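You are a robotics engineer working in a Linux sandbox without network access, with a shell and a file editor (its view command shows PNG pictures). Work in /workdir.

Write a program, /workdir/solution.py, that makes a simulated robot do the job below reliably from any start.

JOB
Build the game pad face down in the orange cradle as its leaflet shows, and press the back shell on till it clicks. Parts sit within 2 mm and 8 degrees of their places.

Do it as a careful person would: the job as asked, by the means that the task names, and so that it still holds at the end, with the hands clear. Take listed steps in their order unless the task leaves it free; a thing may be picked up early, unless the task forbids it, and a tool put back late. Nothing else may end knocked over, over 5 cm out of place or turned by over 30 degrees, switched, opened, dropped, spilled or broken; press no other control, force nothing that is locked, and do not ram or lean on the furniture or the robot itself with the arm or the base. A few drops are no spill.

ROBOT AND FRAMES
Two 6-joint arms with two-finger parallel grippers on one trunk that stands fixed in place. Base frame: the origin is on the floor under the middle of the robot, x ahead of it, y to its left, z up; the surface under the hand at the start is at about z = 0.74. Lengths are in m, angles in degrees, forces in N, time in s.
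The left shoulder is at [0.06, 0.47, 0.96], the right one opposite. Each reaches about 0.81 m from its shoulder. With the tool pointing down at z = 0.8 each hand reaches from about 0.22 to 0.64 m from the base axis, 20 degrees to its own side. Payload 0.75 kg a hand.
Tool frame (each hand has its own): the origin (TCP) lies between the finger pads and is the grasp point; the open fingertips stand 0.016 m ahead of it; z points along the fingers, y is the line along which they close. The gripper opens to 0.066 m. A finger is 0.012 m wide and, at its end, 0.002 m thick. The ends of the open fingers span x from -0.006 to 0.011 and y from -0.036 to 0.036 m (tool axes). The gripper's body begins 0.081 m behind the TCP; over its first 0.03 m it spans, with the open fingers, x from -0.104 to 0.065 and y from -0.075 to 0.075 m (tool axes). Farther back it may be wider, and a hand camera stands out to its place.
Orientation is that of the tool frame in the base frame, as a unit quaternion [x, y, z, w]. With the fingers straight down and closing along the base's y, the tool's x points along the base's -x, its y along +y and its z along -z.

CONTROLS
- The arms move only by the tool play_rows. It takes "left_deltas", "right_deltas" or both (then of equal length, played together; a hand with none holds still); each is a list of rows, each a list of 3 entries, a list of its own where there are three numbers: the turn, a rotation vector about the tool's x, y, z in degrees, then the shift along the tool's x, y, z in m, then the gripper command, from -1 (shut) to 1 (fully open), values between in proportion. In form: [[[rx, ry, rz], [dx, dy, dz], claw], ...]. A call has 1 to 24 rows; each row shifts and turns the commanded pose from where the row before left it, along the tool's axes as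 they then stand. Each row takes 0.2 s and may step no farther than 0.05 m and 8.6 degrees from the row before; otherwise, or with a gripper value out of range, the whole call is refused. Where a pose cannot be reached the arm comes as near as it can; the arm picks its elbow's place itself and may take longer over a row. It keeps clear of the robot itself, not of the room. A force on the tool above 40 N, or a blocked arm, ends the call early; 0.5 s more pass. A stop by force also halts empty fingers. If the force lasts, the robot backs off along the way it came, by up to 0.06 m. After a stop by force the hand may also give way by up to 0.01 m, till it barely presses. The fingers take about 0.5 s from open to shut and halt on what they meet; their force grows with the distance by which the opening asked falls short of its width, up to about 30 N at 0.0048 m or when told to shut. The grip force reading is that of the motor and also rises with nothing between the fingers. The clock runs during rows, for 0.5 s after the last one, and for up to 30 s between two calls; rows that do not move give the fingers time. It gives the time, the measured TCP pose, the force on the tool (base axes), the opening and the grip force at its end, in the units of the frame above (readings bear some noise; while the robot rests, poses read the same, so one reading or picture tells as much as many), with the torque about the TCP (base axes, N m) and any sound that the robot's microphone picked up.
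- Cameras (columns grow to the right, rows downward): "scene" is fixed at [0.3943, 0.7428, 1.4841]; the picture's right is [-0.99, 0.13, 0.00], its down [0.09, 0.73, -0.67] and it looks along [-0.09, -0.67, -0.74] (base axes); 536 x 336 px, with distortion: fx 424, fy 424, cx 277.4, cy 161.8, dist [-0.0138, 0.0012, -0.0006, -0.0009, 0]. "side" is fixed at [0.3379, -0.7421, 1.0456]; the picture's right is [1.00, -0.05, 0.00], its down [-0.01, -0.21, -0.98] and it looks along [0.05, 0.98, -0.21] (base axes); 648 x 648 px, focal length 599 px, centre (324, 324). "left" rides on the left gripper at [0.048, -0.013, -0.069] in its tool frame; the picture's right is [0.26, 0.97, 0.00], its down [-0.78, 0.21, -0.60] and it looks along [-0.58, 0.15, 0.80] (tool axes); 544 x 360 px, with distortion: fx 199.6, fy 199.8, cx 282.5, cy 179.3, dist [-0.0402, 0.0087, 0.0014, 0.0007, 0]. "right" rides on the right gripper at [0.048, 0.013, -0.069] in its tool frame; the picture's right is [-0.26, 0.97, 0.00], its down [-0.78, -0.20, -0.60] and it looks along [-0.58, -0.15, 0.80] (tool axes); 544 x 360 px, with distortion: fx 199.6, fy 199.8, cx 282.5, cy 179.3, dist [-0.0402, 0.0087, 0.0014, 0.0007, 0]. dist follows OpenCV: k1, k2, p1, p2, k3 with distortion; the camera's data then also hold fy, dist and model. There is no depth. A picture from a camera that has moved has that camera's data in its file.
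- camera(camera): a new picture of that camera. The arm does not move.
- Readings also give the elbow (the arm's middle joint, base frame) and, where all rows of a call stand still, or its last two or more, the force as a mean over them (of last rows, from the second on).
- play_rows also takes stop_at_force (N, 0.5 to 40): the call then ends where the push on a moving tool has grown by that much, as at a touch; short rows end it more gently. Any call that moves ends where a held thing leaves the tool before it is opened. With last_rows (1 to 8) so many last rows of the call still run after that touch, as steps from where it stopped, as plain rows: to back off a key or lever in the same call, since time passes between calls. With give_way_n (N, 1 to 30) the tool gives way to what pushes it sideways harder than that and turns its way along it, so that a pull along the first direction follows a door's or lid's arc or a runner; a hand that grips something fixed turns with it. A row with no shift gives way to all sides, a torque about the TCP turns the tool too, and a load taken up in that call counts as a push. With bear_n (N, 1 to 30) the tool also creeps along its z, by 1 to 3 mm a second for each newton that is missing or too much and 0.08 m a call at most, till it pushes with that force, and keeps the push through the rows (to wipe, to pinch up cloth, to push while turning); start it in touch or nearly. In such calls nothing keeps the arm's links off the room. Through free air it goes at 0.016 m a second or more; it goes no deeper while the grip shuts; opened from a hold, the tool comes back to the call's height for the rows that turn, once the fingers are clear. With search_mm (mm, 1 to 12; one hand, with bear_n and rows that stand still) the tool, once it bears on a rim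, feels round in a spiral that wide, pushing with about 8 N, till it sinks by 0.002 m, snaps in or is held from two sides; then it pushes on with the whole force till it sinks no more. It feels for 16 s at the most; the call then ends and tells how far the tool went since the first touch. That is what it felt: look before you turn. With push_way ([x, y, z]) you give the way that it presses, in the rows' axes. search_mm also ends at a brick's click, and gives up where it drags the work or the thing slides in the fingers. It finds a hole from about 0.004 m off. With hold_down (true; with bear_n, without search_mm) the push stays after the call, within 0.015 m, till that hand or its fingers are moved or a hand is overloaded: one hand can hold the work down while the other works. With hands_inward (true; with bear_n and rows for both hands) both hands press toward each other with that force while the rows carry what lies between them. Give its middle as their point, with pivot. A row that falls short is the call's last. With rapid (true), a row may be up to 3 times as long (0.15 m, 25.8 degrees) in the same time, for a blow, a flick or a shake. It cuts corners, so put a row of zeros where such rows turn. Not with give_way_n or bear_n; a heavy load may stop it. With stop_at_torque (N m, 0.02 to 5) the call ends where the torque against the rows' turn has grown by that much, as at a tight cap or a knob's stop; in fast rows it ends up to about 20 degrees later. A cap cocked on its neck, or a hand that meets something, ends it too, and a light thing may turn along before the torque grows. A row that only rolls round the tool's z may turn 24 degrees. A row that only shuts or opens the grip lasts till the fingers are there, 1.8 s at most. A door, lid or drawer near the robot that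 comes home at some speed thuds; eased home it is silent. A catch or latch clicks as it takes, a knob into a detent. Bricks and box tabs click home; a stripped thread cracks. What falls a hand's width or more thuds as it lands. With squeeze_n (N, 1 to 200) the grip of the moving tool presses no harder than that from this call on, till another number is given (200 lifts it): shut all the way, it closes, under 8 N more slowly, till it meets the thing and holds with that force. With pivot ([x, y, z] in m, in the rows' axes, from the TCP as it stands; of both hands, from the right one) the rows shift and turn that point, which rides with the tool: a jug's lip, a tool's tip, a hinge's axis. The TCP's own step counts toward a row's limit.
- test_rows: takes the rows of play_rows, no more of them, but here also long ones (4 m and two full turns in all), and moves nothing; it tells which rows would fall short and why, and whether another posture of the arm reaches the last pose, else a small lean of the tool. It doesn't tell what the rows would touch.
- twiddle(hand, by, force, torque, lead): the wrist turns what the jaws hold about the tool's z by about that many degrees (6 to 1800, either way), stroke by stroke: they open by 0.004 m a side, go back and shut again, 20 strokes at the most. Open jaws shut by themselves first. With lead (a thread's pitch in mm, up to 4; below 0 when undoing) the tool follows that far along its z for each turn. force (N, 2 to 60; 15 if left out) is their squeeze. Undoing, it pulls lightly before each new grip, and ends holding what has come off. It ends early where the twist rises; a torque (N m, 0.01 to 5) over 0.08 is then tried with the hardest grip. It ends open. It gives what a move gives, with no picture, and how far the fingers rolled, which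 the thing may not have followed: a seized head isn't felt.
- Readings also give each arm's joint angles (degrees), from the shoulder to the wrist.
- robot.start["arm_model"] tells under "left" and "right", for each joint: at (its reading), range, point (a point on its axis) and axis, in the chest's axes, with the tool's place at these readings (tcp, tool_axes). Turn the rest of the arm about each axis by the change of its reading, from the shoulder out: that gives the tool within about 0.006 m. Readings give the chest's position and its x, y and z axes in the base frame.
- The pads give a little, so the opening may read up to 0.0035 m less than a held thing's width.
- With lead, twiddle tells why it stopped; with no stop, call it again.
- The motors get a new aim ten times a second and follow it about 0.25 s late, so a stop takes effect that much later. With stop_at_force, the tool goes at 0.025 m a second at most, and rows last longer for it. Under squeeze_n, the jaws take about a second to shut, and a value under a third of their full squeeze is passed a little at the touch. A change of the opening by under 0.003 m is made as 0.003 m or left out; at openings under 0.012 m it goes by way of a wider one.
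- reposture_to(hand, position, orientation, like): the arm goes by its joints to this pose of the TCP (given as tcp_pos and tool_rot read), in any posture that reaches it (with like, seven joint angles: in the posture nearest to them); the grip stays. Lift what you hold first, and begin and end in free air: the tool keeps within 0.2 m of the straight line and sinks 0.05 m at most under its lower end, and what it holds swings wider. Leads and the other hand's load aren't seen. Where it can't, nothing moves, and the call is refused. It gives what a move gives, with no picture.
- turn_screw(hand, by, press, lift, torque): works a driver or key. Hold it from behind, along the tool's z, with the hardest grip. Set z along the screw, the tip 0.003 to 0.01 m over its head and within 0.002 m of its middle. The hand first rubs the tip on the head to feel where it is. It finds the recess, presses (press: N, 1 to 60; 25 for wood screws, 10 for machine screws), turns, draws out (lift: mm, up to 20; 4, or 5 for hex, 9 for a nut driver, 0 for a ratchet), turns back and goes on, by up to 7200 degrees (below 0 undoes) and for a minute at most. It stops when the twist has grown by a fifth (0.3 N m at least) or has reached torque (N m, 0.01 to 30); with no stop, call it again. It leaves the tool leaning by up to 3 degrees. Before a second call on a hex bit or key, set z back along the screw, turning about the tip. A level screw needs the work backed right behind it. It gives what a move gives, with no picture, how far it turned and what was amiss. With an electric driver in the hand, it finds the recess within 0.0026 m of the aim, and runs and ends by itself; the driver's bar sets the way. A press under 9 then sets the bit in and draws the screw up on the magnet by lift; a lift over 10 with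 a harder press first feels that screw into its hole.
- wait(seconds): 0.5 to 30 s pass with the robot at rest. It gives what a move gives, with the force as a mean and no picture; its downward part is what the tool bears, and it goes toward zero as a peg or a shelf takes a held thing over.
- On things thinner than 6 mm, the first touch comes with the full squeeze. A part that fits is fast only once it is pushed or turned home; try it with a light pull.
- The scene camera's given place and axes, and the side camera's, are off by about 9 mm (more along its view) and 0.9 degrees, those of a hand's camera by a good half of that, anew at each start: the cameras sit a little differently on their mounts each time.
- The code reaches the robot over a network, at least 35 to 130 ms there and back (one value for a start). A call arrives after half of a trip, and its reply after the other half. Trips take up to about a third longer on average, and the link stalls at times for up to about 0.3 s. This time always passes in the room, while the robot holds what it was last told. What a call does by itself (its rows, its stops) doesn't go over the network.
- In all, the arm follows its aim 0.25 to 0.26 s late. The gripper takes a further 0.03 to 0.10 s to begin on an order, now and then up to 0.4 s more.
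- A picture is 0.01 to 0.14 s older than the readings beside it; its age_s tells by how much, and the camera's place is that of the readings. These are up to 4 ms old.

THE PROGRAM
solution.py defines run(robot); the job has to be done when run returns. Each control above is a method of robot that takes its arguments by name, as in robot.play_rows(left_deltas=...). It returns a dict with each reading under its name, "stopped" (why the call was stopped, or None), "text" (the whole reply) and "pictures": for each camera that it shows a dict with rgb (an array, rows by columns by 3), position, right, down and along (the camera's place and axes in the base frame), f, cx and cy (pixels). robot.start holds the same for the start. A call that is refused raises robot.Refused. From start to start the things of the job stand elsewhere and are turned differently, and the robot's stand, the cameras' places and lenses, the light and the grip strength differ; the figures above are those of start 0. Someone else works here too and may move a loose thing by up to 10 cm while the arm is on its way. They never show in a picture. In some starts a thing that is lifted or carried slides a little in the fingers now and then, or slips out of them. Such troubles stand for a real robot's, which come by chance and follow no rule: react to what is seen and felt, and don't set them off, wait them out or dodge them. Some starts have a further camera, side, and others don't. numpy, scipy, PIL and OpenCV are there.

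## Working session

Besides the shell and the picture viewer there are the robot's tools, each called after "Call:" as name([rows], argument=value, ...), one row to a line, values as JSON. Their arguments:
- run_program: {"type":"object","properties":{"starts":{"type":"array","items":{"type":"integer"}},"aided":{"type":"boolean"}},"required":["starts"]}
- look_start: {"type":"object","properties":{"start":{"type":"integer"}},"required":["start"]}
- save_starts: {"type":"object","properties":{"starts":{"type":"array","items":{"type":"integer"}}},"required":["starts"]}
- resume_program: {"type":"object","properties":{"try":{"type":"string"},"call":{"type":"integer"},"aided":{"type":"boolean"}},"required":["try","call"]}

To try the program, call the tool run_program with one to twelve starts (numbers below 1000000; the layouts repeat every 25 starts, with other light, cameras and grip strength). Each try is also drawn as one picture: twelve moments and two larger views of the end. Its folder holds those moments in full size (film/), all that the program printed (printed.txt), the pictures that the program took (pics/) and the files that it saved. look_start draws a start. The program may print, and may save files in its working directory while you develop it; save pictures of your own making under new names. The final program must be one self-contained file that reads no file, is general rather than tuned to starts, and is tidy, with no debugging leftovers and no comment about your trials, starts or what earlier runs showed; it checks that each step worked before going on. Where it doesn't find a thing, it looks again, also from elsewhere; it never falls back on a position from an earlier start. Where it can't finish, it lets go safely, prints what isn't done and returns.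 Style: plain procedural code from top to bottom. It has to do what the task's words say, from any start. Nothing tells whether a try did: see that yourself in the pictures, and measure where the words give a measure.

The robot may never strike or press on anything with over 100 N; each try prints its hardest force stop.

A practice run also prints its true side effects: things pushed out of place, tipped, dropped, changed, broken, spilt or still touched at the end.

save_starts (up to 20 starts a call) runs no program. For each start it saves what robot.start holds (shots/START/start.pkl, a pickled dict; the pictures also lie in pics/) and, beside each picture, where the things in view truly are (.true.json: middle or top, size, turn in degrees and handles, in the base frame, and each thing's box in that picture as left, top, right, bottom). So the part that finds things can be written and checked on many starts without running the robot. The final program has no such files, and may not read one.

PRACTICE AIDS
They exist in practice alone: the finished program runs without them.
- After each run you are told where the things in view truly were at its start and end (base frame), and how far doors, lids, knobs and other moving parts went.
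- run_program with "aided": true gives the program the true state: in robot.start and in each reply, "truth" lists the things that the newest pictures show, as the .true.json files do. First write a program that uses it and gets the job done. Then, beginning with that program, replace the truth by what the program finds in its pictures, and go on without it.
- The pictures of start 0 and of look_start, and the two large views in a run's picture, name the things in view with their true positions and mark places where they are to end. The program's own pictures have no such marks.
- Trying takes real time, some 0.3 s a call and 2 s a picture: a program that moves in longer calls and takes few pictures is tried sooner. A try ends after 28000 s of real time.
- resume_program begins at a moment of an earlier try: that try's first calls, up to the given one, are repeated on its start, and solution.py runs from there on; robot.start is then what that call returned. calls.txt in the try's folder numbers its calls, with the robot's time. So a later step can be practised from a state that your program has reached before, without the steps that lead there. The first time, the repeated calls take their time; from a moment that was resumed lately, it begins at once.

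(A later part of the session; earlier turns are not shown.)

View /workdir/exp/m1101.png

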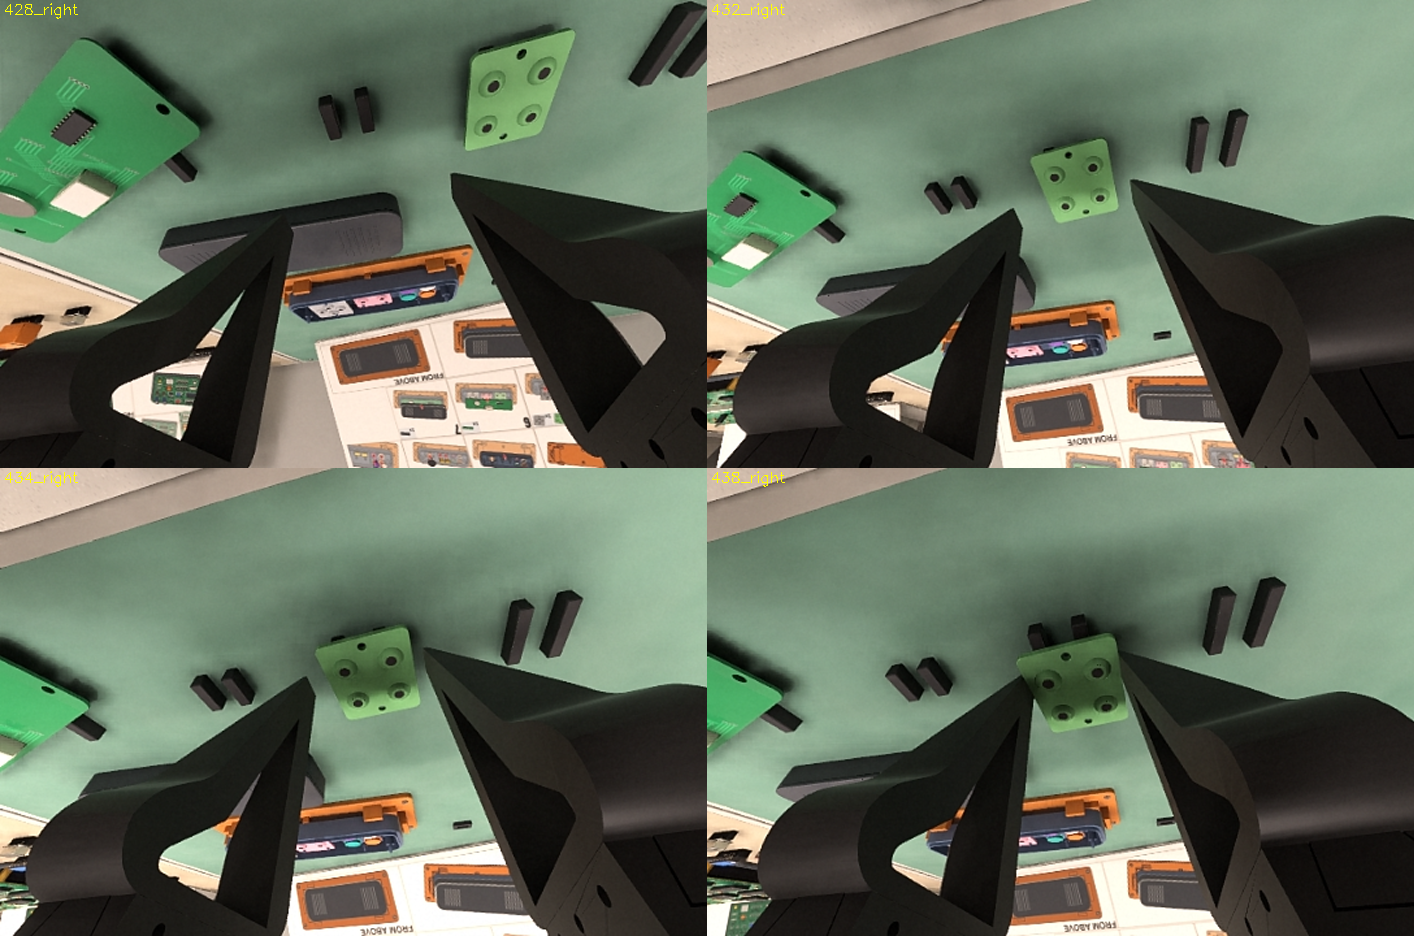

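View /workdir/exp/m1101b.png

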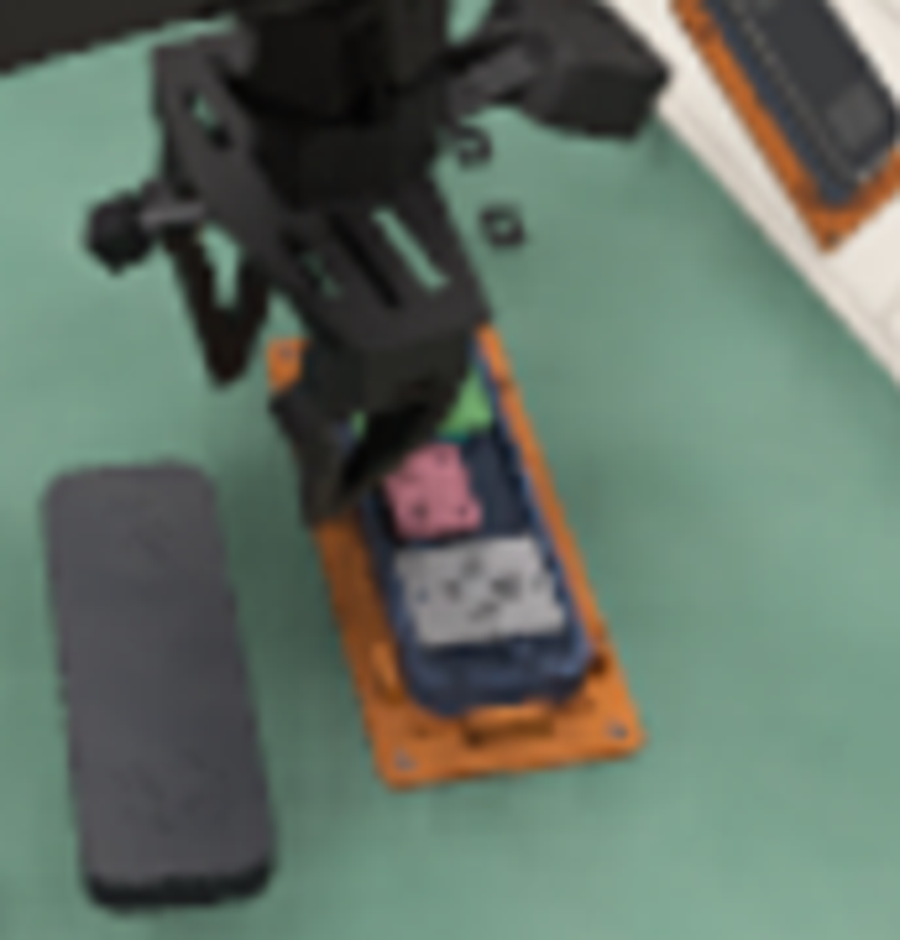

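```bash
cd /workdir && cmp solution.py exp/final061.py && cmp solution.py runs/082_start1024/solution.py && echo identical; python -m pyflakes solution.py 2>&1 | head; grep -nE "open\(|pickle|imwrite|np\.save|np\.load|truth|#dev|debug|TODO|trial|earlier run|start [0-9]+|import os|sleep" solution.py; echo ---; grep -n "print(" solution.py; echo ---; awk 'length>120' solution.py | wc -l; tail -75 solution.py; cat runs/080_start10*/printed.txt runs/081_start*/printed.txt runs/082_start*/printed.txt | sort | uniq -c
```

```text
identical
python3.13: No module named pyflakes
2076:            if latest.pose is not None and lies_open(job, part):
2085:def lies_open(job, part):
---
1530:def footprint(job, part):
1539:    free = (job.free | footprint(job, part)) & ~grow(others, FREE_MARGIN)
1778:        goal, place, part.touched = where(part) @ plan.grasp, footprint(job, part), True
1972:    print("The", part.name, "is not seen lying in its seat.")
2059:        print("The", part.name, "has slipped out of the fingers.")
2149:        print("The game pad is not finished. Not fitted:", ", ".join(part.name for part in still_to_do(job)))
2151:        print("The game pad is built and its back shell has clicked home.")
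---
0
                check_seat(job, arm, part)
        return
    job.riders = riders + [latest] * (not latest.done and (latest.pose is None or latest.parent is job.shell))
    for part in job.riders:
        part.done = False
        suppose(job, part, None, 0)


def lies_open(job, part):
    return clearance(height_map(job, part), apply(where(part), [part.size * UP])) > -MM


def restore_riders(job):
    """The front shell is back in the cradle: until they are looked at, take the parts it held to be in it."""
    while job.riders:
        part = job.riders.pop()
        part.done = True
        suppose(job, part, part.seat, variance(1, 0.5), job.shell)


def advance(job, part):
    """One try at bringing a part into its seat, or to a spot from which it can get there."""
    plan = hover_over(job, part)
    if plan is None:
        return
    if not (move_part(job, plan, part) and check_seat(job, plan.arm, part)):
        if plan.spot is None and part.kind in ("key", "pad", "board"):
            review(job, plan.arm, part)
        return
    job.failed.clear()
    if part.kind == "lid":
        part.done = press_home(job, plan.arm, part)
    elif part is job.shell and not job.riders:
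        part.done = read_rings(job, plan.arm)
    elif part is job.shell or still_to_do(job)[0].kind in ("pad", "board"):
        restore_riders(job)
        review(job, plan.arm, part)


def look_round(job):
    """Get a first view of the table with both hands. False if the cradle can't be found."""
    for arm, spot in product(job.arms[::-1], FIRST_ROUND):
        survey_from(job, arm, spot)
    if not search(job, job.cradle):
        return False
    if yaw_of(job.cradle.pose) > 0:
        job.shell.seat = job.shell.seat @ rot("z", 180)
    return True


def still_to_do(job):
    return [part for part in job.parts if part is not job.cradle and not part.done]


def assemble(job):
    """Fit the parts in the leaflet's order, until all are in or one can't be found or fitted."""
    while still_to_do(job):
        part = still_to_do(job)[0]
        part.tries += 1
        if part.tries > MOST_TRIES or not find(job, part):
            return
        advance(job, part)


def run(robot):
    job = begin(robot)
    if look_round(job):
        assemble(job)
    for arm in job.arms:
        if not arm.parked:
            travel(job, arm, PARK[arm.hand])
    if still_to_do(job):
        print("The game pad is not finished. Not fitted:", ", ".join(part.name for part in still_to_do(job)))
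    else:
        print("The game pad is built and its back shell has clicked home.")
      1 The circuit board has slipped out of the fingers.
      1 The direction key has slipped out of the fingers.
      1 The first menu key is not seen lying in its seat.
     25 The game pad is built and its back shell has clicked home.
      1 The orange button has slipped out of the fingers.
      1 The second menu key has slipped out of the fingers.
```

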